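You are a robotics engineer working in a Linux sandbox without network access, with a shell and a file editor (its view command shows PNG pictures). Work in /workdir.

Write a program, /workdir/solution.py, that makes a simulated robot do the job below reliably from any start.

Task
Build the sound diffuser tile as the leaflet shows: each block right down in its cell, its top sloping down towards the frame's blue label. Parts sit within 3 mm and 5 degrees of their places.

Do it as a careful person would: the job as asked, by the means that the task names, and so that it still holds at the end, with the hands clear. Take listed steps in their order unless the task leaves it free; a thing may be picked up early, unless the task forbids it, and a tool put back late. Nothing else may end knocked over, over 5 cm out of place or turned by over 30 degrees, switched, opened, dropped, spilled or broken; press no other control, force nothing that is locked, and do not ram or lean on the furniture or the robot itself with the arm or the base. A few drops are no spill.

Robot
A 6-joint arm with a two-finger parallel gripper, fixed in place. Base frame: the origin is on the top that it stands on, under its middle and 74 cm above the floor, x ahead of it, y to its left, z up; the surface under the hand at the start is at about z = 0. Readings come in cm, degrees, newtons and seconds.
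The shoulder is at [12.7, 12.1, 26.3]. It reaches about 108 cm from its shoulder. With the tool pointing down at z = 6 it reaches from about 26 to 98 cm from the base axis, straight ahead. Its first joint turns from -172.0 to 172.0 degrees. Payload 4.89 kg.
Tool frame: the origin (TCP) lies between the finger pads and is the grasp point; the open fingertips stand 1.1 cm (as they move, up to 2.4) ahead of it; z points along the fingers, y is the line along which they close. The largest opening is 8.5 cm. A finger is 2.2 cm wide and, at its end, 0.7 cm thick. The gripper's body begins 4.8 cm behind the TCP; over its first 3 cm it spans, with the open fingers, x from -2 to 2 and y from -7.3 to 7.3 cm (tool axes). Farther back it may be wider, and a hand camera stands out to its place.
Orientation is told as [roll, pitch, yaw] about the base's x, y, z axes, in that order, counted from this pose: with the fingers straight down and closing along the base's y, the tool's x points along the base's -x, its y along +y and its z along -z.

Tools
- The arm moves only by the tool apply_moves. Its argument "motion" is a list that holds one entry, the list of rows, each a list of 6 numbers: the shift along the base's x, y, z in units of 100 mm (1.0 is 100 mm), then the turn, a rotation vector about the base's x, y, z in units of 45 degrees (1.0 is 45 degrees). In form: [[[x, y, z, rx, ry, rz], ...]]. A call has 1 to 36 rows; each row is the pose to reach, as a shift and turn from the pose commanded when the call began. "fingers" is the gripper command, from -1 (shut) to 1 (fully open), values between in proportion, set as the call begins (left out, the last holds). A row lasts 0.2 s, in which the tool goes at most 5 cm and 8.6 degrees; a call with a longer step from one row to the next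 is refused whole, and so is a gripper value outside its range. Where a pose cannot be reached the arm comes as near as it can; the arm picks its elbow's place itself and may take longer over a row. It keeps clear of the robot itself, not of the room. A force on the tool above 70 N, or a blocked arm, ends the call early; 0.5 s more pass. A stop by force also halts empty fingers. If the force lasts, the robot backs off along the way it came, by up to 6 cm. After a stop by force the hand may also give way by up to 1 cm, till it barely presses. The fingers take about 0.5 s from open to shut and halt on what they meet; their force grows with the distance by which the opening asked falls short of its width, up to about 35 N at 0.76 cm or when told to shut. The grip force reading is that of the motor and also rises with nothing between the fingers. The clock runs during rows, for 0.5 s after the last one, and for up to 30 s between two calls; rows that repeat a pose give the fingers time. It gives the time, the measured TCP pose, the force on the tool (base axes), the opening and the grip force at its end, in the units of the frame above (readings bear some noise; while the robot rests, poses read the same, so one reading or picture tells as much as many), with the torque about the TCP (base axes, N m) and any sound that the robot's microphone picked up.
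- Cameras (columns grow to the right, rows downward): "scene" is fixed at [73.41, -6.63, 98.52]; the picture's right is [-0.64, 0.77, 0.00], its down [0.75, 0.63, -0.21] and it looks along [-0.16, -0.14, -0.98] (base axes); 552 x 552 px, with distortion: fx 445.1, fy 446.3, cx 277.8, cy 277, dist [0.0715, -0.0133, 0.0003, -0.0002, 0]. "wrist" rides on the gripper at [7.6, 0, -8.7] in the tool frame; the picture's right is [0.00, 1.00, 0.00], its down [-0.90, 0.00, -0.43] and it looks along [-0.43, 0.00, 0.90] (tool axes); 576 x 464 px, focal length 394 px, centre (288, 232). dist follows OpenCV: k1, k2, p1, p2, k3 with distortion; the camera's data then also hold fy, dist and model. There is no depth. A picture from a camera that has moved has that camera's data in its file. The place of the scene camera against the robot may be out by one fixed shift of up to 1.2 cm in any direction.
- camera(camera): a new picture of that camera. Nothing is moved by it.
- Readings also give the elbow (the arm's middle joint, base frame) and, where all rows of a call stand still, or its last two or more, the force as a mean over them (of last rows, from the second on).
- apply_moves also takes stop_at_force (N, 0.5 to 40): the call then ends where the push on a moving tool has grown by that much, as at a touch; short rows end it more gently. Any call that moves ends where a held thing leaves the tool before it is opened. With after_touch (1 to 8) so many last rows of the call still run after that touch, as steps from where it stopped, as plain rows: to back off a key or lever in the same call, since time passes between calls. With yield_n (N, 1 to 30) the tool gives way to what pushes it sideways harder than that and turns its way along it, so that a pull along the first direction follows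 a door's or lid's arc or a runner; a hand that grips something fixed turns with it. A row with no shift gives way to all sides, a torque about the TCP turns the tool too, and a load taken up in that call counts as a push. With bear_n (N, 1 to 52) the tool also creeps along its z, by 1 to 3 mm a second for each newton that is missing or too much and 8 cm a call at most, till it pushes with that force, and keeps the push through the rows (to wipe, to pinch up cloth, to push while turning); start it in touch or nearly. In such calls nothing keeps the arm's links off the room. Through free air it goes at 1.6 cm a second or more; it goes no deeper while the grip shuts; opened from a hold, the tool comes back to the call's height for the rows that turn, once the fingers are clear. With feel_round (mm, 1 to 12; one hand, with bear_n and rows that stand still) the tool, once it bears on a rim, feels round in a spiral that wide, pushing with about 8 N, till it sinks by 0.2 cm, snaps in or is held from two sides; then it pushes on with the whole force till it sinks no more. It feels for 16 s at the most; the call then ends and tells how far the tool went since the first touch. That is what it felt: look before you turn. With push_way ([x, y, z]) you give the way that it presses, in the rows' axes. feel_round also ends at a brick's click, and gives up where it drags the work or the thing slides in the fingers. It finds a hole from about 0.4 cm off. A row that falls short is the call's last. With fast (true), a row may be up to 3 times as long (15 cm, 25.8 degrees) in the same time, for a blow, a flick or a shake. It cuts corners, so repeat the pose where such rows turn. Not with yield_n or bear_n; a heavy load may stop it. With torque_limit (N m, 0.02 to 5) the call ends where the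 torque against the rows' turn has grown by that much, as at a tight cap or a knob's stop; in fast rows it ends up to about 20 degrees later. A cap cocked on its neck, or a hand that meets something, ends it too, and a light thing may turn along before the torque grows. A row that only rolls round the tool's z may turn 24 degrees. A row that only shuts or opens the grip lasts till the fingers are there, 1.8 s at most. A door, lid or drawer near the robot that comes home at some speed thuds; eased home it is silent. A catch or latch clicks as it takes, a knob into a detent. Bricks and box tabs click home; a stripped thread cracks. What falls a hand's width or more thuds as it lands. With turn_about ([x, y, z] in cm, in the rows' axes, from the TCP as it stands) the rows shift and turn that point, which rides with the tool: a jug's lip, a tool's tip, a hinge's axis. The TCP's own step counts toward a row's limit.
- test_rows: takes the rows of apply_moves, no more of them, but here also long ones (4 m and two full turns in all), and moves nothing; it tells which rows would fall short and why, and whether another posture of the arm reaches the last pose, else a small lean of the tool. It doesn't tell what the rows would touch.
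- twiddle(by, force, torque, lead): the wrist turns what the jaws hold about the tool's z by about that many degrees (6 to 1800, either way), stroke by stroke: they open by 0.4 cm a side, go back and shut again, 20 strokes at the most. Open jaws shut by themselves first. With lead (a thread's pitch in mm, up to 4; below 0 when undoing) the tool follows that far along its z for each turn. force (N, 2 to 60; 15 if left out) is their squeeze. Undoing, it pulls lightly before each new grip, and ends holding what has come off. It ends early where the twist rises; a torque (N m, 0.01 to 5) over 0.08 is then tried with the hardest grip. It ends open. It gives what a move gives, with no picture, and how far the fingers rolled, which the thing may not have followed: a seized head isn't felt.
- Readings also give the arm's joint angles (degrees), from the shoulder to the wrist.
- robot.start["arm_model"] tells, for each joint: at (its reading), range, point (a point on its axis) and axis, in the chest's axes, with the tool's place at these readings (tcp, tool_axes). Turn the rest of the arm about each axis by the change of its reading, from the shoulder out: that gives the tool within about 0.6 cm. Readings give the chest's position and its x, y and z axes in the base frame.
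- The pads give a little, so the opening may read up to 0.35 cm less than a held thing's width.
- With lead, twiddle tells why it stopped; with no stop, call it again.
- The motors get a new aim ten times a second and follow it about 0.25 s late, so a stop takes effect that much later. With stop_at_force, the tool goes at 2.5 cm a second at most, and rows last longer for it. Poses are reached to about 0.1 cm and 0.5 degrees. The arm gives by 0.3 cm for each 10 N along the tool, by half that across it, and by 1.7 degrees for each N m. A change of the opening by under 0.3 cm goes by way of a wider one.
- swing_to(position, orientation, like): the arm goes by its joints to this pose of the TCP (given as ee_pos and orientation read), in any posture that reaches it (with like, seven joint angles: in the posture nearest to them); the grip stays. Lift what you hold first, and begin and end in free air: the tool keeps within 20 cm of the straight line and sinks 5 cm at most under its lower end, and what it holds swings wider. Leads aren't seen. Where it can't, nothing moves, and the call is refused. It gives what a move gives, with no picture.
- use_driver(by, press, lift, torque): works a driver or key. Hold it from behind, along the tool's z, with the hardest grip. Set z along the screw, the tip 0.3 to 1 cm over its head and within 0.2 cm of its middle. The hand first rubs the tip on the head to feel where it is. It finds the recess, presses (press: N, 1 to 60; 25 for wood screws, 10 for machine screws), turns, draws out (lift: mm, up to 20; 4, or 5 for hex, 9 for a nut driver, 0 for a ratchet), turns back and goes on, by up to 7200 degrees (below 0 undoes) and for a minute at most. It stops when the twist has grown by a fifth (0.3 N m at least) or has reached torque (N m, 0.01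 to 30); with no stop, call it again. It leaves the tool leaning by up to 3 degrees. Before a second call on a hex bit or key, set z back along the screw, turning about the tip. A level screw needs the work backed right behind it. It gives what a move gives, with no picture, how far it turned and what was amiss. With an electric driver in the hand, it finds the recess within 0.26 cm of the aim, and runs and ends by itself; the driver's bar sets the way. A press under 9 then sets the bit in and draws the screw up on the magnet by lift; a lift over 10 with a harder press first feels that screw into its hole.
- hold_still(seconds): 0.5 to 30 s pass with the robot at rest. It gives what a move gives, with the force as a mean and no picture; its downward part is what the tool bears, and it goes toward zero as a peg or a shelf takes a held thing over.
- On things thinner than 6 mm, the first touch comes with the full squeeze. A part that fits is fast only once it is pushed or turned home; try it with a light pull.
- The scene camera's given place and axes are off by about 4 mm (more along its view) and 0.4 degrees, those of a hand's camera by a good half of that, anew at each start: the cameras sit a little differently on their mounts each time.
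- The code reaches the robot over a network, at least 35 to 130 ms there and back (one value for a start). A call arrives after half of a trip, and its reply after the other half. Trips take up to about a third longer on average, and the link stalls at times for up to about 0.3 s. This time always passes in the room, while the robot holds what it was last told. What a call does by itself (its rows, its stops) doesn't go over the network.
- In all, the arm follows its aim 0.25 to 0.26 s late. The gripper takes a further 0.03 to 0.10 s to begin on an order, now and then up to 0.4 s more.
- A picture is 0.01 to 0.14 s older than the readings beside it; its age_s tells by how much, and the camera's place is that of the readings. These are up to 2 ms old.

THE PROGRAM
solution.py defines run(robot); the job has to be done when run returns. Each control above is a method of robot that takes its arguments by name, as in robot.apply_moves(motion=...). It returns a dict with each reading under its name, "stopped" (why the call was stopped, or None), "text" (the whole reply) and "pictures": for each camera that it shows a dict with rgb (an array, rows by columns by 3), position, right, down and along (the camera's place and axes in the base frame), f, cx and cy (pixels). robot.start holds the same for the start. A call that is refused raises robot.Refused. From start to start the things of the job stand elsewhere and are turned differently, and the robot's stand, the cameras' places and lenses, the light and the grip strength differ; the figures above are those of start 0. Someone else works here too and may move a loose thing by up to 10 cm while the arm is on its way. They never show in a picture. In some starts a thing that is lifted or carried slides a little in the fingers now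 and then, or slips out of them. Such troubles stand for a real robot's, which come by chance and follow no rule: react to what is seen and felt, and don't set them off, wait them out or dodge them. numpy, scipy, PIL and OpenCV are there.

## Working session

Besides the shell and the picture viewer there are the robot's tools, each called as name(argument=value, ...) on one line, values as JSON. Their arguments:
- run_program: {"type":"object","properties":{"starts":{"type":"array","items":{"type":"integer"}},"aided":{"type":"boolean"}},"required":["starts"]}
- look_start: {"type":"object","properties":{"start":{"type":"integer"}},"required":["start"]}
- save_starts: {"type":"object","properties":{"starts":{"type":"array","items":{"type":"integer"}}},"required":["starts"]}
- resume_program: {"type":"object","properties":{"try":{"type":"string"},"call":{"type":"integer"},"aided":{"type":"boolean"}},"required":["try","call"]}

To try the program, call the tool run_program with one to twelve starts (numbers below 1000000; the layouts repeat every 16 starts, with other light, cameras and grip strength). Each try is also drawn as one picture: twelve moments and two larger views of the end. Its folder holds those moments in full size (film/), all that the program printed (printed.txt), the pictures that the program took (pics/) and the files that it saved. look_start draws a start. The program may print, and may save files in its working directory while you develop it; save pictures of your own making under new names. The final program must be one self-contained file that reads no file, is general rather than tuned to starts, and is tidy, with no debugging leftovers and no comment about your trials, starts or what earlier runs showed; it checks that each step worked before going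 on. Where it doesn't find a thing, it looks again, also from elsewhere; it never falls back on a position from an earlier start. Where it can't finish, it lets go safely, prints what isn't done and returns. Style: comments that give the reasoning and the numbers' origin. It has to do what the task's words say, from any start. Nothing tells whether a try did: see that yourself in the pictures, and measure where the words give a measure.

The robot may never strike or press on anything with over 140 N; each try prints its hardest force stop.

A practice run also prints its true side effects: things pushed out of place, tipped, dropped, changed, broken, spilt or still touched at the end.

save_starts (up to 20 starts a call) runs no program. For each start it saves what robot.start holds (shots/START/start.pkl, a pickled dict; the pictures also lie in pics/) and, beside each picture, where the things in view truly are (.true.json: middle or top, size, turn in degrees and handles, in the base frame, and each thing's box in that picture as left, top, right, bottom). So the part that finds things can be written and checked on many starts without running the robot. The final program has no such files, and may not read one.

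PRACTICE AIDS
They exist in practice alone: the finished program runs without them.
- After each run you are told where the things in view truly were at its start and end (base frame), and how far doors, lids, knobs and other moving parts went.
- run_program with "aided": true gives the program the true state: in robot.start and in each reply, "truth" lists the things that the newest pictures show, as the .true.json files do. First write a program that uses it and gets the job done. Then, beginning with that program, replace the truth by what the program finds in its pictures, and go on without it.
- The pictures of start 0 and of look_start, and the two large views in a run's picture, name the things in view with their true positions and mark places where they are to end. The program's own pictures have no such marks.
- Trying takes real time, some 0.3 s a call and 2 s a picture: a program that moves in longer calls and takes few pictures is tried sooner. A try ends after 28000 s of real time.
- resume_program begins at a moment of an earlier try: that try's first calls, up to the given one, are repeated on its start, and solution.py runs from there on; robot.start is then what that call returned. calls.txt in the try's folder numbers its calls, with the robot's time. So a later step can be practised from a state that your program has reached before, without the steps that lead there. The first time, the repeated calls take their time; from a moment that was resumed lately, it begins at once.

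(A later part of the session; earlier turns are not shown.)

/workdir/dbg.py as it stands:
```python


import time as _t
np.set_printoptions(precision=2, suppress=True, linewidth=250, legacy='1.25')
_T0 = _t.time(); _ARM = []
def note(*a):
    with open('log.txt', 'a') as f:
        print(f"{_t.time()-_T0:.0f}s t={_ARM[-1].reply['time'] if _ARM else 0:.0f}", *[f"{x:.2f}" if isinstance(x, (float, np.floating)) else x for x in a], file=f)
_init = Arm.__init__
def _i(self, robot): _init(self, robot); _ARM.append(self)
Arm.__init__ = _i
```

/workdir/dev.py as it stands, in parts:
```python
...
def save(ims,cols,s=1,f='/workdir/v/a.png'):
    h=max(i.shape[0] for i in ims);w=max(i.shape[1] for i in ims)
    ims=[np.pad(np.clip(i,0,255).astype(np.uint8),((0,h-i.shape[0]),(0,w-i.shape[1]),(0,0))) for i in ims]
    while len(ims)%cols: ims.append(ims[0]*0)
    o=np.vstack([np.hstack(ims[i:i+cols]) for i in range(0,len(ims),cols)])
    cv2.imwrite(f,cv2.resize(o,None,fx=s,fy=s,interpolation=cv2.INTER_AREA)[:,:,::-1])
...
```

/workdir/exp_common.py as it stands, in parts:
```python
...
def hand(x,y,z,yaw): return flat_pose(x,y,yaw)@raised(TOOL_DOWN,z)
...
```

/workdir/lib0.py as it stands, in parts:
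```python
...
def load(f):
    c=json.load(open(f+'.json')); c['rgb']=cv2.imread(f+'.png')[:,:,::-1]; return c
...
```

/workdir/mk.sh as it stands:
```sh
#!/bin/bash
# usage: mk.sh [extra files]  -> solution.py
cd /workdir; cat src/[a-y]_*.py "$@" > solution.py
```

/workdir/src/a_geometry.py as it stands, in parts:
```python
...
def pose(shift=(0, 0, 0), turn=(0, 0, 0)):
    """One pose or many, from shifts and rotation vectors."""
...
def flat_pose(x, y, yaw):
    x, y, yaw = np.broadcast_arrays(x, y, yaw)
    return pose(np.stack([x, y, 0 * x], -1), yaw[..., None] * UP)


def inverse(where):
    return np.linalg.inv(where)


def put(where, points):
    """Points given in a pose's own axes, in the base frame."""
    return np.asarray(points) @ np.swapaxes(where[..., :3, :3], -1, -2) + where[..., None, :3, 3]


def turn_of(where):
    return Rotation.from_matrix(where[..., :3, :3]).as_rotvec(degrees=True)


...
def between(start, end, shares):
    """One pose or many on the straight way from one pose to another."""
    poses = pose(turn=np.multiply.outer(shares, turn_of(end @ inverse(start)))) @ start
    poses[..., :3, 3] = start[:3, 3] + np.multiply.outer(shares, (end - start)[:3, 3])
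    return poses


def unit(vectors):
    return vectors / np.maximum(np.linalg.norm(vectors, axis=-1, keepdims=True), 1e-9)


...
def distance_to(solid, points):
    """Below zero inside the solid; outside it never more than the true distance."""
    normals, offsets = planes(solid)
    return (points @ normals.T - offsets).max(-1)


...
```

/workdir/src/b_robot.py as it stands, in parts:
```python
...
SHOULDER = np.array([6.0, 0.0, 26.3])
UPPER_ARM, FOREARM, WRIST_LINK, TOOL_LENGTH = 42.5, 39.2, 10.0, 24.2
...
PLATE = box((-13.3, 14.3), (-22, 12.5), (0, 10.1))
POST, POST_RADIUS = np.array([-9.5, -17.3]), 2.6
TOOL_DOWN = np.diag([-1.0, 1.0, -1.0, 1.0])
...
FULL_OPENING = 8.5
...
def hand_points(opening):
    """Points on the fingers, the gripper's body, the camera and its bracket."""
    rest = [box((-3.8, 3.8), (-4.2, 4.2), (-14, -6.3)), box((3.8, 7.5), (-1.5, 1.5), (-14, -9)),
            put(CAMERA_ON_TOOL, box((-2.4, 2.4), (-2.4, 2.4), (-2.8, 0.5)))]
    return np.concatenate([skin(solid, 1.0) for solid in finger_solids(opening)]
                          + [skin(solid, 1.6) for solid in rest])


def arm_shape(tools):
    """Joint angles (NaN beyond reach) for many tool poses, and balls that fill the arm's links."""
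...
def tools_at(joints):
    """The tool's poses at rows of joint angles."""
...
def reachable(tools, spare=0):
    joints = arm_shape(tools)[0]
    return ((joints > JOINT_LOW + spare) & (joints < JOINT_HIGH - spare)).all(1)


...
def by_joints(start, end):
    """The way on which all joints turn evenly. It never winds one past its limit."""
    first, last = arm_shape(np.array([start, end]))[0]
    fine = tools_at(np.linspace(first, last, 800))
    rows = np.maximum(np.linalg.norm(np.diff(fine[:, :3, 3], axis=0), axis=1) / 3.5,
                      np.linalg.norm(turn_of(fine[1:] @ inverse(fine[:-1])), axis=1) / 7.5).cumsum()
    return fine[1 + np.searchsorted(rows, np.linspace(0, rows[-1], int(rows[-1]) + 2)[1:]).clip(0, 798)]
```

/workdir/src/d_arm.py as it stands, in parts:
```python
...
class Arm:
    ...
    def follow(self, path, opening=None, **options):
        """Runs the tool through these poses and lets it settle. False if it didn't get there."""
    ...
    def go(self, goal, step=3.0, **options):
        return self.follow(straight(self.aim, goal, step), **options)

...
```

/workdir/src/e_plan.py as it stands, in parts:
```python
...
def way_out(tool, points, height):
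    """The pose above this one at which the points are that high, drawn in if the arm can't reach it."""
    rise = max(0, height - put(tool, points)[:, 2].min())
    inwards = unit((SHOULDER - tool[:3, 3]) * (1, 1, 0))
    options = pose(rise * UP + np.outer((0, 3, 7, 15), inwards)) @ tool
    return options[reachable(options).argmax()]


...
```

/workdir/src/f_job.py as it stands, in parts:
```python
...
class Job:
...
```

```bash
cd /workdir && grep -v "hold\|  first\|  push" runs/015_start0/log.txt | cut -c1-260 | head -130
```

```text
3s t=3 bearings 0 0.77 True
15s t=20 frame 0.87 [ 0.23 -0.27] 0.30
20s t=27 leaflet 0.72 [ 63.25 -48.15] -179.42 wyrt-rtwtyw-
30s t=37 frame 0.71 [ 0.2  -0.23] 0.22
30s t=37 cameras [-0.05  0.12 -0.23  0.06 -0.05  0.06] [-0.37 -0.19  0.37  0.14 -0.13 -0.01]
44s t=37 survey [] 16 [('r', 92.3, -24.1, 5.6, 81, 1.0), ('r', 34.0, -31.4, 5.6, 173, 1.0), ('t', 45.8, -43.0, 3.1, 83, 1.0), ('t', 77.6, -12.2, 3.1, 60, 1.0), ('t', 46.2, -17.1, 3.1, 7, 1.0), ('y', 81.6, -28.4, 1.8, -55, 1.0), ('y', 33.1, -18.1, 1.8, -163, 1.
57s t=58 examine yellow 0.83 0.92 0.14 0.21 1.00 0.00
61s t=63 before closing 0.72 0.04 [ 0.03 -0.04 -0.04]
75s t=76 frame 0.81 [-0.14  0.03] 0.15
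80s t=83 in (0, 1) -0.06 [-0.69  0.69  8.05]
84s t=87 frame 0.88 [-0.01 -0.  ] 0.06
84s t=87 seat (0, 1) 0.85 (0.84323907, 1.0) [ 0.01 -0.   -0.07] 0.77 [0.85 0.66 0.57 0.66]
90s t=92 examine yellow 0.86 0.90 0.09 0.30 1.00 -0.00
93s t=97 before closing 0.80 0.03 [-0.01 -0.01 -0.11]
108s t=109 frame 0.74 [ 0.08 -0.06] 0.05
113s t=114 in (2, 1) -0.15 [ 0.7 -0.5  0.8]
116s t=118 frame 0.79 [-0.  -0.1] 0.00
117s t=118 seat (2, 1) 0.84 (0.8076162, 1.0) [-0. -0.  0.] 0.23 [0.84 0.62 0.54 0.63]
124s t=126 examine teal 0.83 0.91 0.06 0.08 1.00 0.00
128s t=132 before closing 0.85 0.03 [ 0.04 -0.02  0.01]
133s t=137 SETBACK the arm was stopped on its way stopped in row 7: the held thing left the tool; the commanded pose is now the measured one [ 46.79 -17.91  20.88] time: 137.3
ee_pos: [46.79, -17.91, 20.88]
orientation: [0.0, -0.2, 85.2]
contact_force: [0.3, 0.5, 0.9]
ft_torque: [-0.02, -0.04, 0.02]
gripper_width
149s t=157 frame 0.67 [ 0.26 -0.06] 1.02
149s t=157 cameras [-0.05  0.12 -0.23  0.06 -0.05  0.06] [-0.44 -0.17  0.39  0.17 -0.12  0.05]
152s t=157 survey [] 25 [('r', 92.3, -24.1, 5.6, 81, 1.0), ('r', 34.0, -31.4, 5.6, 173, 1.0), ('t', 46.2, -17.1, 3.1, 6, 1.0), ('t', 77.6, -12.2, 3.1, 60, 1.0), ('t', 45.8, -43.0, 3.1, 83, 1.0), ('w', 90.2, -33.5, 4.3, -38, 1.0), ('w', 79.9, -42.2, 4.3, -91, 1
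159s t=165 examine teal 0.86 0.89 0.07 0.05 1.00 -0.00
163s t=170 before closing 0.84 0.02 [ 0.05 -0.05 -0.03]
179s t=185 frame 0.87 [-0.07  0.02] 0.08
185s t=190 in (0, 3) -0.09 [ 0.2  0.  -0.5]
189s t=193 frame 0.86 [ 0.01 -0.01] 0.05
189s t=193 seat (0, 3) 0.91 (0.9286035, 1.0) [ 0.    0.   -0.09] 0.34 [0.91 0.68 0.63 0.69]
194s t=197 examine teal 0.81 0.90 0.15 0.14 1.00 0.00
199s t=204 SETBACK the fingers met something stopped in row 14: the force on the tool changed by as much as was asked; the commanded pose now lies on the row's line, as far along as the tool got [ 46.03 -43.02   7.15] 
214s t=219 frame 0.79 [-0.42 -0.12] 0.38
214s t=219 cameras [-0.05  0.12 -0.23  0.06 -0.05  0.06] [-0.46 -0.06  0.6   0.2  -0.1   0.05]
229s t=219 survey ['white'] 21 [('r', 92.2, -24.0, 5.6, 81, 1.0), ('r', 34.0, -31.3, 5.6, 173, 1.0), ('t', 77.6, -12.1, 3.1, 61, 1.0), ('t', 40.0, -43.5, 3.1, 81, 1.0), ('w', 90.2, -33.5, 4.3, -40, 1.0), ('w', 79.9, -42.1, 4.3, -91, 1.0)]
248s t=246 frame 0.73 [ 0.12 -0.01] 1.27
248s t=246 cameras [-0.05  0.12 -0.23  0.06 -0.05  0.06] [-0.54  0.    0.62  0.28 -0.09  0.08]
274s t=246 survey [] 21 [('r', 92.3, -24.0, 5.6, 81, 1.0), ('r', 34.0, -31.4, 5.6, 173, 1.0), ('t', 40.0, -43.5, 3.1, 81, 1.0), ('t', 77.6, -12.1, 3.1, 61, 1.0), ('w', 79.9, -42.2, 4.3, -92, 1.0), ('w', 90.2, -33.5, 4.3, -40, 1.0), ('w', 24.5, -27.2, 4.3, 171,
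296s t=278 examine teal 0.79 0.90 0.12 0.96 1.00 0.00
302s t=287 before closing 0.90 0.02 [-0.03  0.06  0.01]
313s t=298 frame 0.86 [-0.03 -0.09] 0.12
321s t=306 in (1, 2) -0.02 [-0.2  0.7  0.3]
326s t=309 frame 0.81 [0.02 0.  ] 0.01
326s t=309 seat (1, 2) 0.94 (0.9374372, 1.0) [-0.02 -0.01  0.02] 0.32 [0.94 0.61 0.63 0.64]
330s t=314 examine teal 0.85 0.89 0.06 0.58 1.00 0.00
335s t=320 before closing 0.87 0.05 [ 0.04 -0.01  0.03]
357s t=336 frame 0.77 [-0.04 -0.01] 0.09
364s t=342 in (2, 0) -0.00 [ 0.4 -0.8  0.1]
368s t=345 frame 0.74 [-0.01 -0.02] 0.07
368s t=345 seat (2, 0) 0.92 (0.9377744, 1.0) [ 0.01  0.01 -0.04] 0.33 [0.92 0.67 0.64 0.65]
372s t=350 examine white 0.83 0.95 0.14 0.23 1.00 0.00
376s t=355 before closing 0.88 0.02 [-0.    0.    0.04]
391s t=366 frame 0.81 [-0.04  0.03] 0.08
402s t=374 in (0, 0) -0.01 [-2.59  0.82  8.15]
407s t=379 frame 0.81 [0.03 0.01] 0.01
407s t=379 seat (0, 0) 0.95 (0.9913678, 1.0) [-0.01  0.01  0.05] 0.32 [0.95 0.74 0.67 0.73]
417s t=387 examine white 0.80 0.86 0.22 0.56 1.00 0.00
424s t=396 before closing 0.69 0.01 [-0.09  0.07 -0.17]
440s t=409 frame 0.75 [-0.01  0.  ] 0.11
449s t=418 in (2, 2) 0.11 [-2.53  0.57  7.58]
453s t=422 frame 0.73 [0.02 0.  ] 0.01
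453s t=422 seat (2, 2) 0.92 (0.9649644, 1.0) [-0.01 -0.02 -0.01] 0.26 [0.92 0.76 0.7  0.72]
461s t=427 examine white 0.55 0.53 0.81 0.05 1.00 0.00
461s t=427 SETBACK a white block is not where it was None [ 24.44 -27.18  16.12] 
475s t=442 frame 0.69 [ 0.28 -0.16] 0.31
476s t=442 cameras [-0.05  0.12 -0.23  0.06 -0.05  0.06] [-0.26 -0.17  0.49  0.14 -0.21  0.07]
478s t=442 survey [] 16 [('r', 34.0, -31.3, 5.6, 173, 1.0), ('r', 92.3, -24.1, 5.6, 171, 1.0), ('w', 24.5, -27.3, 4.3, 171, 1.0)]
486s t=453 examine white 0.91 0.92 0.04 0.68 1.00 0.00
490s t=458 before closing 0.81 0.04 [-0.06  0.01 -0.06]
500s t=465 frame 0.85 [-0.04  0.01] 0.10
511s t=474 in (1, 3) -0.01 [-0.5 -0.2  0. ]
514s t=477 frame 0.82 [0.03 0.  ] 0.02
514s t=477 seat (1, 3) 0.97 (0.9933759, 0.9059829) [-0.   -0.01  0.04] 0.15 [0.97 0.72 0.7  0.73]
519s t=481 examine red 0.85 0.94 0.13 0.27 1.00 0.00
523s t=486 before closing 0.91 0.01 [0.01 0.03 0.05]
534s t=494 frame 0.79 [-0.07  0.04] 0.01
544s t=502 in (0, 2) -0.08 [ 0.3 -0.7 -0.1]
547s t=506 frame 0.78 [0.01 0.  ] 0.00
547s t=506 seat (0, 2) 0.85 (0.8630355, 1.0) [-0.01 -0.   -0.07] 0.33 [0.85 0.67 0.61 0.65]
550s t=509 examine red 0.89 0.95 0.12 89.52 1.00 0.00
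554s t=513 examine red 0.88 0.91 0.08 0.03 1.00 0.00
558s t=519 before closing 0.92 0.03 [ 0.05 -0.07 -0.07]
569s t=527 frame 0.77 [ 0.01 -0.03] 0.01
578s t=537 in (1, 1) -0.06 [-0.5 -0.7  0.7]
581s t=540 frame 0.75 [-0.03 -0.02] 0.02
581s t=540 seat (1, 1) 0.88 (0.9324111, 0.8427593) [ 0.01 -0.04 -0.15] 0.37 [0.88 0.74 0.67 0.74]
586s t=547 frame 0.75 [0.03 0.02] 0.01
586s t=547 seat (0, 1) 0.22 (0.025783548, 0.5108901) [0.   0.01 0.31] 179.98 [0.47 0.31 0.22 0.31]
586s t=547 SETBACK a block no longer sits right in its cell None [ 61.41 -30.58  25.75] 
624s t=586 SETBACK the frame can't be found None [96.28 -6.56 33.47] 
667s t=634 SETBACK the frame can't be found None [ 13.56 -15.    43.56] 
705s t=671 SETBACK the frame can't be found None [ 91.44 -24.67  39.83] 
748s t=715 SETBACK the frame can't be found None [ 12.56 -26.22  44.58] 
787s t=752 SETBACK the frame can't be found None [95.99 -2.07 33.72] 
825s t=798 SETBACK the frame can't be found None [  7.25 -25.52  43.69] 
859s t=838 SETBACK the frame can't be found None [ 96.19 -17.66  33.63] 
893s t=882 SETBACK the frame can't be found None [ 15.56 -33.93  43.63] 
904s t=898 frame 0.62 [ 0.3  -0.12] 0.33
904s t=898 cameras [-0.05  0.12 -0.23  0.06 -0.05  0.06] [-0.44 -0.19  0.51  0.15 -0.14 -0.04]
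905s t=898 survey ['yellow'] 17 []
916s t=915 frame 0.65 [0.23 0.03] 1.64
917s t=915 cameras [-0.05  0.12 -0.23  0.06 -0.05  0.06] [-0.35 -0.08  0.52  0.2  -0.17 -0.05]
917s t=915 survey ['yellow'] 18 []
929s t=930 frame 0.68 [ 0.28 -0.07] 0.88
930s t=930 cameras [-0.05  0.12 -0.23  0.06 -0.05  0.06] [-0.35 -0.01  0.55  0.24 -0.18 -0.  ]
930s t=930 survey ['yellow'] 22 []
930s t=930 SETBACK no yellow block can be gripped None [97.89 -2.66 33.59] 
965s t=976 SETBACK the frame can't be found None [ 15.41 -33.86  43.62] 
997s t=1013 SETBACK the frame can't be found None [93.26 -1.47 33.6 ] 
1032s t=1058 SETBACK the frame can't be found None [ 21.57 -39.45  43.62] 
1068s t=1100 SETBACK the frame can't be found None [94.48 -9.55 33.6 ] 
1107s t=1142 SETBACK the frame can't be found None [ 10.72 -19.71  39.92] 
1148s t=1187 SETBACK the frame can't be found None [ 91.86 -25.81  39.86] 
1190s t=1225 SETBACK the frame can't be found None [ 41.15 -16.84  39.84] 
1214s t=1249 frame 0.66 [0.04 0.08] 1.38
1214s t=1249 cameras [-0.05  0.12 -0.23  0.06 -0.05  0.06] [-0.17 -0.07  0.59  0.25 -0.28 -0.11]
1215s t=1249 survey ['yellow'] 18 []
1228s t=1262 SETBACK the frame can't be found None [95.29 -7.26 33.68] 
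1268s t=1303 SETBACK the frame can't be found None [ 23.55 -27.96  43.61] 
1308s t=1344 SETBACK the frame can't be found None [ 86.86 -29.43  39.83] 
1346s t=1377 SETBACK the frame can't be found None [ 25.15 -26.62  43.62] 
1358s t=1391 frame 0.69 [ 0.02 -0.01] 0.31
1358s t=1391 cameras [-0.05  0.12 -0.23  0.06 -0.05  0.06] [-0.26 -0.1   0.56  0.19 -0.2   0.02]
1358s t=1391 survey ['yellow'] 17 []
1382s t=1421 SETBACK the frame can't be found None [ 94.48 -16.54  33.71] 
```

```bash
cd /workdir && sed -n 60,100p runs/015_start3/calls.txt | cut -c1-400; ls runs/015_start3 runs/015_start3/film
```

```text
60 122.4 s apply_moves
61 124.2 s apply_moves
62 124.4 s camera
63 125.8 s apply_moves
64 129.6 s apply_moves
65 129.7 s camera
66 131.5 s apply_moves
67 133.2 s apply_moves
68 136.0 s apply_moves
69 138.7 s apply_moves
70 142.8 s apply_moves
71 142.9 s camera
72 146.6 s apply_moves
73 149.3 s apply_moves
74 151.3 s apply_moves
75 153.4 s apply_moves
76 153.5 s camera
77 157.2 s apply_moves
78 158.6 s apply_moves
79 158.7 s camera
80 162.2 s apply_moves
81 165.8 s apply_moves
82 165.9 s camera
83 167.4 s apply_moves
84 169.9 s apply_moves
85 171.6 s apply_moves
86 172.4 s apply_moves
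87 174.1 s apply_moves
88 175.3 s apply_moves
89 176.2 s apply_moves
90 177.2 s apply_moves
91 178.1 s apply_moves
92 179.1 s apply_moves
93 180.0 s apply_moves
94 181.1 s apply_moves
95 182.2 s apply_moves
96 183.0 s apply_moves
97 184.1 s apply_moves
98 185.1 s apply_moves
99 186.1 s apply_moves
100 187.0 s apply_moves
runs/015_start3:
calls.txt
film
film.png
log.txt
pics
printed.txt
solution.py

runs/015_start3/film:
00_0s.png
01_21s.png
02_34s.png
03_55s.png
04_72s.png
05_89s.png
06_115s.png
07_139s.png
08_175s.png
09_218s.png
10_256s.png
11_304s.png
```

View /workdir/runs/015_start3/film.png

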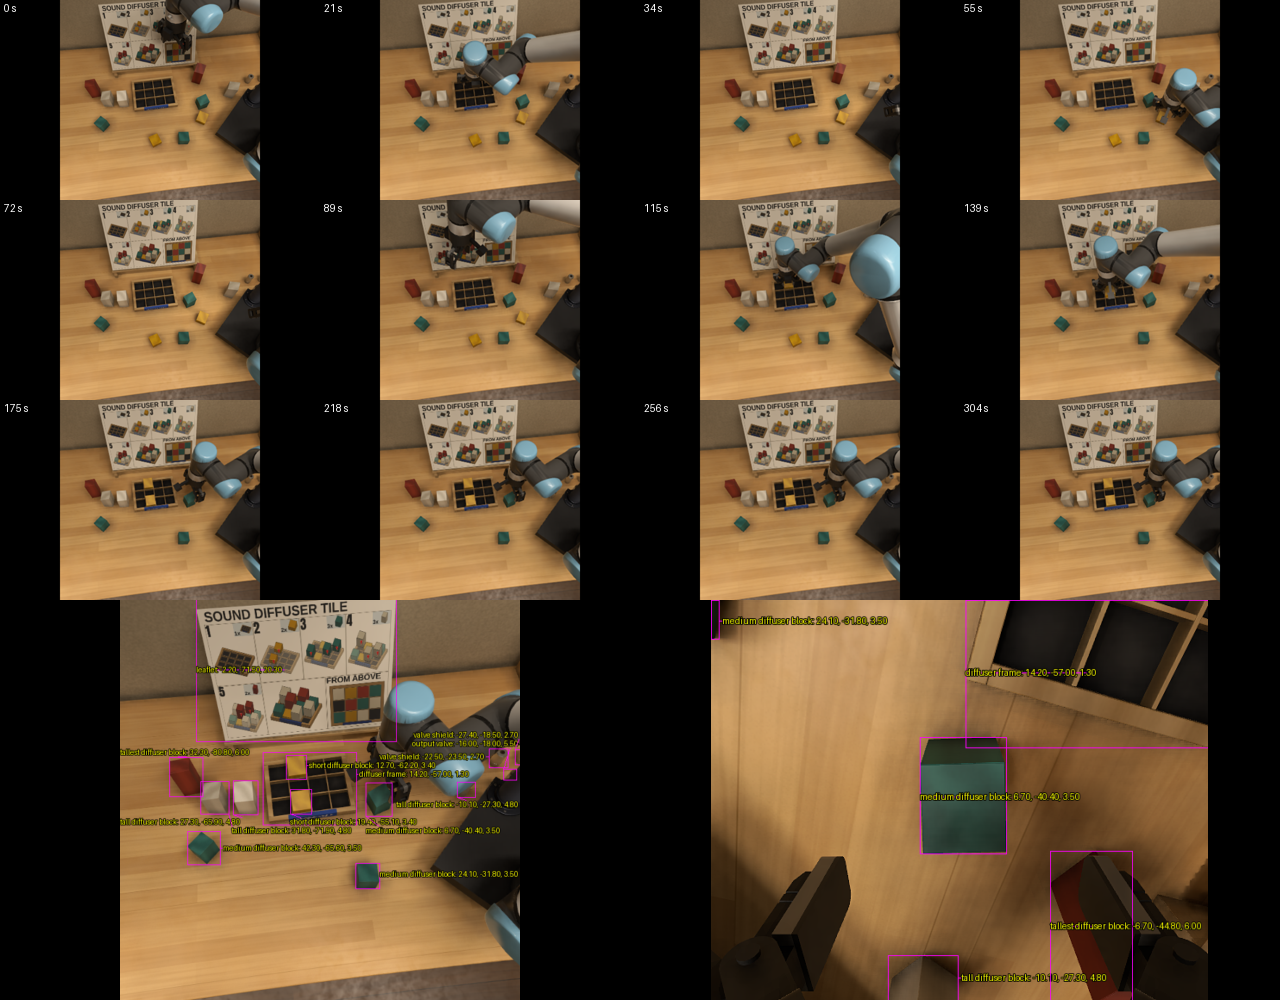

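```bash
cd /workdir && cat exp_common.py | head -30; cat > exp3.py <<'E'

import pickle
def run(robot):
    job = Job(robot); arm = job.arm
    arm.go(way_out(arm.aim, job.hand(), 38), opening=FULL_OPENING)
    look = tools_at(np.array([[-80, -24, 108, 84, 90, 0]]))[0]
    arm.follow(by_joints(arm.aim, look))
    out = []
    def test(path):
        rows = np.hstack([(path - arm.aim)[:, :3, 3] / 10, turn_of(path @ inverse(arm.aim)) / 45])
        try:
            r = robot.test_rows(motion=[rows.tolist()])
        except robot.Refused as e:
            return str(e)
        return {k: v for k, v in r.items() if k != 'pictures'}
    first = True
    for r in (28, 34, 40, 48, 58, 70):
        for z in (4, 9, 14, 20, 28, 36, 46):
            t = pose((6 + r, 0, z)) @ TOOL_DOWN
            j = arm_shape(t[None])[0][0]
            if not np.isfinite(j).all(): continue
            j[5] = 0
            J = np.tile(j, (36, 1)); J[:, 0] = np.r_[-80, -90, np.linspace(-96, -129, 34)]
            res = test(tools_at(J))
            out.append((r, z, J, res))
            print(r, z, j.round(), res if first else (res if isinstance(res, str) else res['text'][:200].replace('\n', ' | ')))
            first = False
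    pickle.dump(out, open('probe.pkl', 'wb'))
E
./mk.sh dbg.py exp3.py
```

```text
import pickle,time
np.set_printoptions(precision=2,suppress=True,linewidth=200)
KN={'short':'yellow','medium':'teal','tall':'white','tallest':'red'}
def hand(x,y,z,yaw): return flat_pose(x,y,yaw)@raised(TOOL_DOWN,z)
def looking(point,yaw,dist,tilt=0):
    t=flat_pose(0,0,yaw)@pose(turn=(0,tilt,0))@TOOL_DOWN
    return pose(np.asarray(point)-put(t@CAMERA_ON_TOOL,[(0,0,dist)])[0])@t
def travel(arm,goal,h=24):
    a=raised(arm.aim,max(0,h-arm.aim[2,3])); b=raised(goal,max(0,h-goal[2,3]))
    ok=arm.follow([*straight(arm.aim,a),*by_joints(a,b),*straight(b,goal),goal])
    if not ok: print('travel stop',arm.reply['text'][:300])
def calibrate(arm,F):
    V=[]
    for yaw,tilt in ((-150,0),(-90,10),(-30,0),(-90,-5)):
        travel(arm,looking(F[:3,3]+RIM*UP,yaw,32,tilt)); V.append(arm.look())
    G,q=climb(lambda P:agreement(V,tile_marks({}),P).sum(1),F,F,ON_BENCH*(1,1,0,0,0,3))
    G,sup=fit_tile(V,G,{},[],ON_BENCH*(1,1,0,0,0,3),(10,6,4,3,2,2),True)
    print('frame',G[:2,3],yaw_of(G),sup,arm.cameras['wrist'].error); return G
def rel(a,b):
    d=inverse(a)@b; return np.r_[d[:3,3]*10,turn_of(d)]
def st(arm): return f"z {arm.tool[2,3]:.2f} F {arm.force} T {arm.reply['ft_torque']} w {arm.opening} {str(arm.reply['stopped'])[:17]}"
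def pick(arm,kind,near,gy=-90,over=1.75):
    grip=raised(flat_pose(0,0,gy)@TOOL_DOWN,HEIGHT[kind]-over+2.2)
    for _ in range(3):
        arm.go(raised(arm.aim,max(0,18-arm.aim[2,3])))
        T=arm.robot.camera(camera='scene')['truth']+arm.robot.camera(camera='wrist')['truth']
        t=min([t for t in T if t['name'].endswith('diffuser block') and KN[t['name'].split()[0]]==kind],key=lambda t:np.hypot(*(np.array(t['centre'][:2])-near)))
        B=flat_pose(*t['centre'][:2],t['yaw'])
        travel(arm,raised(B@grip,8),20); v=arm.look()
```

run_program(starts=[3], aided=true)

```text
start 3: the program ran to its end; ended at 11 s after 44 calls; force stops 0; side effects: none; picture: runs/016_start3/film.png
truly, at the start (base frame, cm): diffuser frame middle [14.2, -57.0, 1.3], turned 137.0 degrees; short diffuser block middle [32.7, -41.3, 2.3], turned -113.0 degrees; short diffuser block middle [10.4, -30.5, 2.3], turned 104.0 degrees; medium diffuser block middle [24.1, -31.8, 3.5], turned -51.0 degrees; medium diffuser block middle [42.3, -65.6, 3.5], turned 0.0 degrees; medium diffuser block middle [4.0, -35.0, 3.5], turned 58.0 degrees; tall diffuser block middle [27.3, -65.9, 4.8], turned 134.0 degrees; tall diffuser block middle [-10.1, -27.3, 4.8], turned 17.0 degrees; tall diffuser block middle [31.8, -71.9, 4.8], turned 36.0 degrees; tallest diffuser block middle [-6.7, -44.8, 6.0], turned 108.0 degrees; tallest diffuser block middle [32.3, -80.8, 6.0], turned -38.0 degrees; leaflet middle [-2.2, -71.5, 20.3], turned 135.0 degrees
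truly, at the end (base frame, cm): diffuser frame middle [14.2, -57.0, 1.3], turned 137.0 degrees; short diffuser block middle [32.7, -41.3, 2.3], turned -113.0 degrees; short diffuser block middle [10.4, -30.5, 2.3], turned 104.0 degrees; medium diffuser block middle [24.1, -31.8, 3.5], turned -51.0 degrees; medium diffuser block middle [42.3, -65.6, 3.5], turned 0.0 degrees; medium diffuser block middle [4.0, -35.0, 3.5], turned 58.0 degrees; tall diffuser block middle [27.3, -65.9, 4.8], turned 134.0 degrees; tall diffuser block middle [-10.1, -27.3, 4.8], turned 17.0 degrees; tall diffuser block middle [31.8, -71.9, 4.8], turned 36.0 degrees; tallest diffuser block middle [-6.7, -44.8, 6.0], turned 108.0 degrees; tallest diffuser block middle [32.3, -80.8, 6.0], turned -38.0 degrees
 33, 34, 35, 36 (row 16: the arm would meet the robot's body; short by 0.4 cm and 0.0 degrees; no clear posture
58 28 [-13.  14.  99. 113.  90.   0.] would fall short: row 20, 21, 22, 23, 24, 25, 26, 27, 28, 29, 30, 31, 32, 33, 34, 35, 36 (row 20: the arm would meet the robot's body; short by 1.0 cm and 1.0 degrees; no clear posture reaches the las
58 36 [-13.  11.  91. 102.  90.   0.] would fall short: row 22, 23, 24, 25, 26, 27, 28, 29, 30, 31, 32, 33, 34, 35, 36 (row 22: the arm would meet the robot's body; short by 0.6 cm and 1.0 degrees; another posture of the arm reaches the l
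58 46 [-13.  10.  77.  87.  90.   0.] would fall short: row 22, 23, 24, 25, 26, 27, 28, 29, 30, 31, 32, 33, 34, 35, 36 (row 22: the arm would meet the robot's body; short by 0.6 cm and 1.0 degrees; another posture of the arm reaches the l
70 4 [-11.  46.  88. 134.  90.   0.] would fall short: row 31, 32, 33, 34, 35, 36 (row 31: the arm would meet the robot's body; short by 1.2 cm and 1.0 degrees; no clear posture reaches the last pose from here; it does with the tool turn
70 9 [-11.  42.  87. 129.  90.   0.] would fall short: row 25, 26, 27, 28, 29, 30, 31, 32, 33, 34, 35, 36 (row 25: the arm would meet the robot's body; short by 0.7 cm and 1.0 degrees; no clear posture reaches the last pose from here; it
70 14 [-11.  38.  86. 124.  90.   0.] would fall short: row 22, 23, 24, 25, 26, 27, 28, 29, 30, 31, 32, 33, 34, 35, 36 (row 22: the arm would meet the robot's body; short by 0.6 cm and 0.0 degrees; no clear posture reaches the last pose f
70 20 [-11.  34.  83. 116.  90.   0.] would fall short: row 21, 22, 23, 24, 25, 26, 27, 28, 29, 30, 31, 32, 33, 34, 35, 36 (row 21: the arm would meet the robot's body; short by 1.4 cm and 1.0 degrees; no clear posture reaches the last po
70 28 [-11.  30.  77. 106.  90.   0.] would fall short: row 19, 20, 21, 22, 23, 24, 25, 26, 27, 28, 29, 30, 31, 32, 33, 34, 35, 36 (row 19: the arm would meet the robot's body; short by 0.6 cm and 1.0 degrees; no clear posture reaches the
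70 36 [-11.  28.  68.  96.  90.   0.] would fall short: row 19, 20, 21, 22, 23, 24, 25, 26, 27, 28, 29, 30, 31, 32, 33, 34, 35, 36 (row 19: the arm would meet the robot's body; short by 1.4 cm and 1.0 degrees; no clear posture reaches the
70 46 [-11.  28.  52.  81.  90.   0.] would fall short: row 19, 20, 21, 22, 23, 24, 25, 26, 27, 28, 29, 30, 31, 32, 33, 34, 35, 36 (row 19: the arm would meet the robot's body; short by 1.2 cm and 1.0 degrees; no clear posture reaches the
```

```bash
cd /workdir && head -c 900 runs/016_start3/printed.txt; echo; cat > t22.py <<'E'
exec(open('dev.py').read())
out=pickle.load(open('runs/016_start3/probe.pkl','rb'))
for r,z,J,res in out:
    t=res if isinstance(res,str) else res['text']
    m=re.search(r'\(row (\d+): ([^;]*);',t)
    if not m: print(r,z,t[:80]); continue
    k=int(m.group(1))-1
    tool=tools_at(J[[k-1]]); j,balls,radii=arm_shape(tool)
    d=np.linalg.norm(balls[0,:,:2]-POST,axis=1)
    i=(d-radii).argmin()
    print(r,z,J[k-1].round(),m.group(2)[:30],'| nearest ball',i,balls[0,i].round(1),'gap',round(d[i]-radii[i]-POST_RADIUS,1), 'tcp',tool[0,:3,3].round())
E
python t22.py
```

```text
28 4 [-29.  15. 160. 175.  90.   0.] {'stopped': None, 'text': "would fall short: row 2, 3, 4, 5, 6, 7, 8, 9, 10, 11, 12, 13, 14, 15, 16, 17, 18, 19, 20, 21, 22, 23, 24, 25, 26, 27, 28, 29, 30, 31, 32, 33, 34, 35, 36 (row 2: the arm would meet the robot's body; short by 4.6 cm and 9.0 degrees; no clear posture reaches the last pose from here; it does with the tool turned by [19.0, 23.0, 0.0] degrees about the base axes)", 'would fall short': "row 2, 3, 4, 5, 6, 7, 8, 9, 10, 11, 12, 13, 14, 15, 16, 17, 18, 19, 20, 21, 22, 23, 24, 25, 26, 27, 28, 29, 30, 31, 32, 33, 34, 35, 36 (row 2: the arm would meet the robot's body; short by 4.6 cm and 9.0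 degrees; no clear posture reaches the last pose from here; it does with the tool turned by [19.0, 23.0, 0.0] degrees about the base axes)", 'truth': [{'name': 'diffuser frame', 'centre': [14.2, -57.0, 1.3], 'size': [21.6, 16.7, 2.6], 'yaw': 137.0, '
28 4 [-80.  15. 160. 175.  90.   0.] the arm would meet the robot's | nearest ball 20 [  7.5 -14.5  28.2] gap 9.5 tcp [ 23. -22.   4.]
28 9 [-118.   -3.  158.  155.   90.    0.] the arm would meet the robot's | nearest ball 20 [ -1.7 -12.4  33.2] gap 1.4 tcp [  6. -28.   9.]
28 14 [-117.  -16.  154.  137.   90.    0.] the arm would meet the robot's | nearest ball 20 [ -1.5 -12.5  38.2] gap 1.5 tcp [  7. -28.  14.]
28 20 [-116.  -27.  147.  121.   90.    0.] the arm would meet the robot's | nearest ball 20 [ -1.3 -12.7  44.2] gap 1.6 tcp [  7. -28.  20.]
28 28 [-116.  -33.  138.  104.   90.    0.] the arm would meet the robot's | nearest ball 20 [ -1.3 -12.7  52.2] gap 1.6 tcp [  7. -28.  28.]
28 36 [-116.  -35.  126.   91.   90.    0.] the arm would meet the robot's | nearest ball 20 [ -1.3 -12.7  60.2] gap 1.6 tcp [  7. -28.  36.]
28 46 [-116.  -34.  111.   77.   90.    0.] the arm would meet the robot's | nearest ball 20 [ -1.3 -12.7  70.2] gap 1.6 tcp [  7. -28.  46.]
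34 4 [-106.   18.  150.  169.   90.    0.] the arm would meet the robot's | nearest ball 20 [ -0.8 -20.1  28.2] gap 1.3 tcp [ 10. -34.   4.]
34 9 [-106.    6.  149.  154.   90.    0.] the arm would meet the robot's | nearest ball 20 [ -0.8 -20.1  33.2] gap 1.3 tcp [ 10. -34.   9.]
34 14 [-108.   -5.  146.  141.   90.    0.] the arm would meet the robot's | nearest ball 20 [ -1.5 -19.9  38.2] gap 0.6 tcp [  9. -34.  14.]
34 20 [-108.  -14.  140.  127.   90.    0.] the arm would meet the robot's | nearest ball 20 [ -1.5 -19.9  44.2] gap 0.6 tcp [  9. -34.  20.]
34 28 [-108.  -21.  132.  110.   90.    0.] the arm would meet the robot's | nearest ball 20 [ -1.5 -19.9  52.2] gap 0.6 tcp [  9. -34.  28.]
34 36 [-108.  -25.  122.   97.   90.    0.] the arm would meet the robot's | nearest ball 20 [ -1.5 -19.9  60.2] gap 0.6 tcp [  9. -34.  36.]
34 46 [-109.  -24.  107.   82.   90.    0.] the arm would meet the robot's | nearest ball 20 [ -1.9 -19.8  70.2] gap 0.2 tcp [  8. -34.  46.]
40 4 [-110.   22.  141.  163.   90.    0.] the arm would meet the robot's | nearest ball 14 [ -0.8 -20.8  46.9] gap 2.0 tcp [  6. -40.   4.]
40 9 [-108.   13.  139.  152.   90.    0.] the arm would meet the robot's | nearest ball 16 [ -0.2 -21.3  43.6] gap 2.7 tcp [  7. -40.   9.]
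40 14 [-107.    4.  137.  141.   90.    0.] the arm would meet the robot's | nearest ball 16 [  0.7 -19.6  47.3] gap 3.1 tcp [  8. -40.  14.]
40 20 [-107.   -4.  133.  129.   90.    0.] the arm would meet the robot's | nearest ball 17 [  0.4 -20.8  49.1] gap 3.1 tcp [  8. -40.  20.]
40 28 [-106.  -11.  125.  114.   90.    0.] the arm would meet the robot's | nearest ball 17 [  1.  -19.9  55.4] gap 3.4 tcp [  8. -40.  28.]
40 36 [-106.  -15.  115.  101.   90.    0.] the arm would meet the robot's | nearest ball 17 [  1.2 -19.4  61.6] gap 3.5 tcp [  8. -40.  36.]
40 46 [-106.  -16.  101.   86.   90.    0.] the arm would meet the robot's | nearest ball 17 [  1.2 -19.3  69.6] gap 3.5 tcp [  8. -40.  46.]
48 4 [-109.   28.  128.  156.   90.    0.] the arm would meet the robot's | nearest ball 10 [ -0.3 -20.5  60.3] gap 2.3 tcp [  4. -48.   4.]
48 9 [-109.   20.  127.  147.   90.    0.] the arm would meet the robot's | nearest ball 12 [ -0.2 -20.3  56.3] gap 2.3 tcp [  4. -48.   9.]
48 14 [-114.   14.  125.  139.   90.    0.] the arm would meet the robot's | nearest ball 14 [ -2.8 -21.4  52.9] gap 0.5 tcp [ -1. -48.  14.]
48 20 [-114.    7.  121.  128.   90.    0.] the arm would meet the robot's | nearest ball 14 [ -1.8 -19.2  56.3] gap 0.5 tcp [ -1. -48.  20.]
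48 28 [-115.    1.  114.  115.   90.    0.] the arm would meet the robot's | nearest ball 15 [ -2.6 -20.1  58.8] gap 0.0 tcp [ -1. -47.  28.]
48 36 [-115.   -3.  106.  103.   90.    0.] the arm would meet the robot's | nearest ball 15 [ -2.2 -19.1  63.6] gap 0.2 tcp [ -1. -47.  36.]
48 46 [-115.   -4.   92.   88.   90.    0.] the arm would meet the robot's | nearest ball 15 [ -2.  -18.8  69.6] gap 0.3 tcp [ -1. -47.  46.]
58 4 [-114.   36.  111.  146.   90.    0.] the arm would meet the robot's | nearest ball 9 [ -3.4 -22.9  60.9] gap 0.9 tcp [ -5. -57.   4.]
58 9 [-111.   30.  110.  140.   90.    0.] the arm would meet the robot's | nearest ball 9 [ -0.9 -20.   63.2] gap 1.6 tcp [ -2. -57.   9.]
58 14 [-109.   25.  108.  133.   90.    0.] the arm would meet the robot's | nearest ball 10 [ -0.  -19.7  62.2] gap 2.4 tcp [  0. -58.  14.]
58 20 [-108.   19.  105.  124.   90.    0.] the arm would meet the robot's | nearest ball 11 [  0.3 -19.8  62. ] gap 2.7 tcp [  1. -58.  20.]
58 28 [-112.   14.   99.  113.   90.    0.] the arm would meet the robot's | nearest ball 12 [ -1.3 -19.9  62.9] gap 1.2 tcp [ -3. -57.  28.]
58 36 [-114.   11.   91.  102.   90.    0.] the arm would meet the robot's | nearest ball 13 [ -2.9 -21.6  64.9] gap 0.5 tcp [ -5. -57.  36.]
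58 46 [-114.   10.   77.   87.   90.    0.] the arm would meet the robot's | nearest ball 13 [ -2.7 -21.2  69. ] gap 0.5 tcp [ -5. -57.  46.]
70 4 [-123.   46.   88.  134.   90.    0.] the arm would meet the robot's | nearest ball 9 [-10.1 -26.2  55.7] gap 1.5 tcp [-20. -65.   4.]
70 9 [-117.   42.   87.  129.   90.    0.] the arm would meet the robot's | nearest ball 9 [ -6.2 -25.6  58. ] gap 1.5 tcp [-13. -67.   9.]
70 14 [-114.   38.   86.  124.   90.    0.] the arm would meet the robot's | nearest ball 9 [ -4.  -24.1  59.9] gap 1.4 tcp [-10. -68.  14.]
70 20 [-113.   34.   83.  116.   90.    0.] the arm would meet the robot's | nearest ball 9 [ -2.6 -22.   61.6] gap 1.0 tcp [ -9. -68.  20.]
70 28 [-111.   30.   77.  106.   90.    0.] the arm would meet the robot's | nearest ball 9 [ -0.9 -19.9  63.2] gap 1.6 tcp [ -6. -69.  28.]
70 36 [-111.   28.   68.   96.   90.    0.] the arm would meet the robot's | nearest ball 10 [ -1.8 -22.3  63.6] gap 1.8 tcp [ -6. -69.  36.]
70 46 [-111.   28.   52.   81.   90.    0.] the arm would meet the robot's | nearest ball 9 [ -0.5 -19.   63.8] gap 1.7 tcp [ -6. -69.  46.]
```

```bash
cd /workdir && cat > t22.py <<'E'
exec(open('dev.py').read())
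out=pickle.load(open('runs/016_start3/probe.pkl','rb'))
for r,z,J,res in out:
    t=res['text']
    k=int(re.search(r'\(row (\d+): ([^;]*);',t).group(1))-1
    j=J[k-1].copy(); j[0]-=.5
    sw,le,be=np.radians(j[:3]); ahead=np.array([np.cos(sw),np.sin(sw)]); left=np.array([-ahead[1],ahead[0]])
    p=POST-SHOULDER[:2]; a,l=p@ahead,p@left
    e=UPPER_ARM*np.array([np.sin(le),np.cos(le)]); w=e+FOREARM*np.array([np.sin(le+be),np.cos(le+be)])
    s=(a-e[0])/(w[0]-e[0])
    print(r,z,j[0],f'post ahead {a:.1f} left {l:.1f} | elbow {e[0]:.1f},{e[1]+26.3:.1f} wrist {w[0]:.1f},{w[1]+26.3:.1f}  s {s*FOREARM:.1f} z {26.3+e[1]+s*(w[1]-e[1]):.1f} pitch {np.degrees(le+be)-90:.0f}')
E
python t22.py
```

```text
28 4 -80.5 post ahead 14.5 left -18.1 | elbow 11.3,67.3 wrist 14.6,28.2  s 38.2 z 29.2 pitch 85
28 9 -118.5 post ahead 22.6 left -5.4 | elbow -1.9,68.8 wrist 14.6,33.2  s 58.2 z 15.9 pitch 65
28 14 -117.5 post ahead 22.5 left -5.8 | elbow -11.9,67.1 wrist 14.6,38.2  s 50.9 z 29.6 pitch 47
28 20 -116.5 post ahead 22.4 left -6.2 | elbow -19.1,64.3 wrist 14.6,44.2  s 48.3 z 39.5 pitch 31
28 28 -116.5 post ahead 22.4 left -6.2 | elbow -23.4,61.8 wrist 14.6,52.2  s 47.3 z 50.2 pitch 14
28 36 -116.5 post ahead 22.4 left -6.2 | elbow -24.6,61.0 wrist 14.6,60.2  s 47.0 z 60.1 pitch 1
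28 46 -116.5 post ahead 22.4 left -6.2 | elbow -23.7,61.6 wrist 14.6,70.2  s 47.2 z 72.0 pitch -13
34 4 -106.5 post ahead 21.0 left -9.9 | elbow 13.4,66.6 wrist 21.2,28.2  s 37.9 z 29.5 pitch 79
34 9 -106.5 post ahead 21.0 left -9.9 | elbow 4.4,68.6 wrist 21.2,33.2  s 38.6 z 33.7 pitch 64
34 14 -108.5 post ahead 21.3 left -9.2 | elbow -3.4,68.7 wrist 21.2,38.2  s 39.3 z 38.1 pitch 51
34 20 -108.5 post ahead 21.3 left -9.2 | elbow -10.2,67.5 wrist 21.2,44.2  s 39.3 z 44.1 pitch 37
34 28 -108.5 post ahead 21.3 left -9.2 | elbow -15.5,65.9 wrist 21.2,52.2  s 39.3 z 52.2 pitch 20
34 36 -108.5 post ahead 21.3 left -9.2 | elbow -17.7,65.0 wrist 21.2,60.2  s 39.3 z 60.2 pitch 7
34 46 -109.5 post ahead 21.5 left -8.8 | elbow -17.6,65.0 wrist 21.2,70.2  s 39.4 z 70.2 pitch -8
40 4 -110.5 post ahead 21.6 left -8.5 | elbow 16.1,65.6 wrist 27.7,28.2  s 18.8 z 47.7 pitch 73
40 9 -108.5 post ahead 21.3 left -9.2 | elbow 9.2,67.8 wrist 27.7,33.2  s 25.7 z 45.1 pitch 62
40 14 -107.5 post ahead 21.2 left -9.6 | elbow 3.1,68.7 wrist 27.7,38.2  s 28.8 z 46.3 pitch 51
40 20 -107.5 post ahead 21.2 left -9.6 | elbow -2.9,68.7 wrist 27.7,44.2  s 30.8 z 49.4 pitch 39
40 28 -106.5 post ahead 21.0 left -9.9 | elbow -8.2,68.0 wrist 27.7,52.2  s 31.9 z 55.2 pitch 24
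40 36 -106.5 post ahead 21.0 left -9.9 | elbow -10.8,67.4 wrist 27.7,60.2  s 32.4 z 61.5 pitch 11
40 46 -106.5 post ahead 21.0 left -9.9 | elbow -11.4,67.2 wrist 27.7,70.2  s 32.5 z 69.7 pitch -4
48 4 -109.5 post ahead 21.5 left -8.8 | elbow 19.9,63.9 wrist 36.1,28.2  s 3.9 z 60.3 pitch 66
48 9 -109.5 post ahead 21.5 left -8.8 | elbow 14.8,66.1 wrist 36.1,33.2  s 12.3 z 55.8 pitch 57
48 14 -114.5 post ahead 22.2 left -6.9 | elbow 10.1,67.6 wrist 36.1,38.2  s 18.2 z 54.0 pitch 49
48 20 -114.5 post ahead 22.2 left -6.9 | elbow 5.3,68.5 wrist 36.1,44.2  s 21.5 z 55.2 pitch 38
48 28 -115.5 post ahead 22.3 left -6.5 | elbow 0.6,68.8 wrist 36.1,52.2  s 24.0 z 58.7 pitch 25
48 36 -115.5 post ahead 22.3 left -6.5 | elbow -2.2,68.7 wrist 36.1,60.2  s 25.1 z 63.3 pitch 13
48 46 -115.5 post ahead 22.3 left -6.5 | elbow -3.1,68.7 wrist 36.1,70.2  s 25.4 z 69.7 pitch -2
58 4 -114.5 post ahead 22.2 left -6.9 | elbow 24.7,60.9 wrist 46.4,28.2  s -4.7 z 64.7 pitch 56
58 9 -111.5 post ahead 21.8 left -8.1 | elbow 21.2,63.2 wrist 46.4,33.2  s 1.0 z 62.4 pitch 50
58 14 -109.5 post ahead 21.5 left -8.8 | elbow 17.7,64.9 wrist 46.4,38.2  s 5.1 z 61.4 pitch 43
58 20 -108.5 post ahead 21.3 left -9.2 | elbow 14.1,66.4 wrist 46.4,44.2  s 8.7 z 61.4 pitch 34
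58 28 -112.5 post ahead 21.9 left -7.7 | elbow 10.3,67.5 wrist 46.4,52.2  s 12.6 z 62.6 pitch 23
58 36 -114.5 post ahead 22.2 left -6.9 | elbow 8.0,68.0 wrist 46.4,60.2  s 14.4 z 65.1 pitch 12
58 46 -114.5 post ahead 22.2 left -6.9 | elbow 7.3,68.2 wrist 46.4,70.2  s 14.9 z 68.9 pitch -3
70 4 -123.5 post ahead 23.0 left -3.4 | elbow 30.7,55.7 wrist 58.7,28.2  s -10.9 z 63.3 pitch 44
70 9 -117.5 post ahead 22.5 left -5.8 | elbow 28.3,58.0 wrist 58.7,33.2  s -7.5 z 62.7 pitch 39
70 14 -114.5 post ahead 22.2 left -6.9 | elbow 26.0,59.9 wrist 58.7,38.2  s -4.7 z 62.5 pitch 34
70 20 -113.5 post ahead 22.0 left -7.3 | elbow 23.6,61.6 wrist 58.7,44.2  s -1.7 z 62.4 pitch 26
70 28 -111.5 post ahead 21.8 left -8.1 | elbow 21.1,63.2 wrist 58.7,52.2  s 0.7 z 63.0 pitch 16
70 36 -111.5 post ahead 21.8 left -8.1 | elbow 19.7,64.0 wrist 58.7,60.2  s 2.1 z 63.8 pitch 6
70 46 -111.5 post ahead 21.8 left -8.1 | elbow 20.0,63.8 wrist 58.7,70.2  s 1.8 z 64.1 pitch -9
```

```bash
cd /workdir && cat > mkprobe.py <<'E'
exec(open('dev.py').read())
R=np.random.default_rng(1); out=[]
def gaps(tools,op=6.5):
    j,balls,radii=arm_shape(tools); pts=put(tools,hand_points(op))
    return np.stack([(np.linalg.norm(balls[...,:2]-POST,axis=-1)-POST_RADIUS-radii).min(1),(distance_to(PLATE,balls)-radii).min(1),
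      (np.linalg.norm(pts[...,:2]-POST,axis=-1)-POST_RADIUS).min(1),distance_to(PLATE,pts).min(1)],1)
cnt=np.zeros(4,int)
while len(out)<150:
    tilt=R.uniform(0,65); az=R.uniform(0,360); yaw=R.uniform(0,360)
    t=pose((R.uniform(-20,30),R.uniform(-50,-18),R.uniform(2,35)),tilt*np.array([np.cos(np.radians(az)),np.sin(np.radians(az)),0]))@flat_pose(0,0,yaw)@TOOL_DOWN
    if not reachable(t[None])[0]: continue
    g=gaps(t[None])[0]
    if not(-3<g.min()<-1): continue
    k=g.argmin()
    if cnt[k]>=(70,15,30,40)[k]: continue
    d=unit(R.normal(size=3)*(1,1,.6))
    path=pose(np.outer(np.linspace(10,0,36),d))@t
    if not reachable(path).all(): continue
    G=gaps(path)
    if G[0].min()<4.5 or put(path,hand_points(6.5))[...,2].min()<.5: continue
    if not -115<arm_shape(path)[0][0,0]<-40: continue
    cnt[k]+=1; out.append(path)
    if len(out)>=135: break
print(cnt); np.save('probe_paths.npy',np.array(out))
E
timeout 500 python mkprobe.py
cat > exp3.py <<'E'

import pickle
def run(robot):
    job = Job(robot); arm = job.arm
    arm.go(way_out(arm.aim, job.hand(), 38), opening=6.5)
    look = tools_at(np.array([[-80, -24, 108, 84, 90, 0]]))[0]
    arm.follow(by_joints(arm.aim, look))
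    out = []
    for path in np.load('/workdir/probe_paths.npy'):
        lead = by_joints(arm.aim, path[0]); lead = lead[np.linspace(0, len(lead) - 1, 5).astype(int)[1:-1]]
        path = np.concatenate([lead, path[3:]])
        rows = np.hstack([(path - arm.aim)[:, :3, 3] / 10, turn_of(path @ inverse(arm.aim)) / 45])
        try:
            r = robot.test_rows(motion=[rows.tolist()])['text']
        except robot.Refused as e:
            r = 'REF ' + str(e)
        out.append((path, r))
    pickle.dump(out, open('probe.pkl', 'wb'))
E
python - <<'E'
import numpy as np
p=np.load('/workdir/probe_paths.npy')
s=open('/workdir/exp3.py').read().replace("np.load('/workdir/probe_paths.npy')","[between(np.array(a),np.array(b),np.linspace(0,1,36)) for a,b in "+repr([(q[0].round(6).tolist(),q[-1].round(6).tolist()) for q in p])+"]")
open('/workdir/exp3b.py','w').write(s)
E
./mk.sh dbg.py exp3b.py
```

```text
[70 14 12 39]
```

run_program(starts=[3], aided=true)

```text
start 3: the program ran to its end; ended at 24 s after 137 calls; force stops 0; side effects: none; picture: runs/017_start3/film.png
truly, at the start (base frame, cm): diffuser frame middle [14.2, -57.0, 1.3], turned 137.0 degrees; short diffuser block middle [32.7, -41.3, 2.3], turned -113.0 degrees; short diffuser block middle [10.4, -30.5, 2.3], turned 104.0 degrees; medium diffuser block middle [24.1, -31.8, 3.5], turned -51.0 degrees; medium diffuser block middle [42.3, -65.6, 3.5], turned 0.0 degrees; medium diffuser block middle [4.0, -35.0, 3.5], turned 58.0 degrees; tall diffuser block middle [27.3, -65.9, 4.8], turned 134.0 degrees; tall diffuser block middle [-10.1, -27.3, 4.8], turned 17.0 degrees; tall diffuser block middle [31.8, -71.9, 4.8], turned 36.0 degrees; tallest diffuser block middle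 [-6.7, -44.8, 6.0], turned 108.0 degrees; tallest diffuser block middle [32.3, -80.8, 6.0], turned -38.0 degrees; leaflet middle [-2.2, -71.5, 20.3], turned 135.0 degrees
truly, at the end (base frame, cm): diffuser frame middle [14.2, -57.0, 1.3], turned 137.0 degrees; short diffuser block middle [32.7, -41.3, 2.3], turned -113.0 degrees; short diffuser block middle [10.4, -30.5, 2.3], turned 104.0 degrees; medium diffuser block middle [24.1, -31.8, 3.5], turned -51.0 degrees; medium diffuser block middle [42.3, -65.6, 3.5], turned 0.0 degrees; medium diffuser block middle [4.0, -35.0, 3.5], turned 58.0 degrees; tall diffuser block middle [27.3, -65.9, 4.8], turned 134.0 degrees; tall diffuser block middle [-10.1, -27.3, 4.8], turned 17.0 degrees; tall diffuser block middle [31.8, -71.9, 4.8], turned 36.0 degrees; tallest diffuser block middle [-6.7, -44.8, 6.0], turned 108.0 degrees; tallest diffuser block middle [32.3, -80.8, 6.0], turned -38.0 degrees
```

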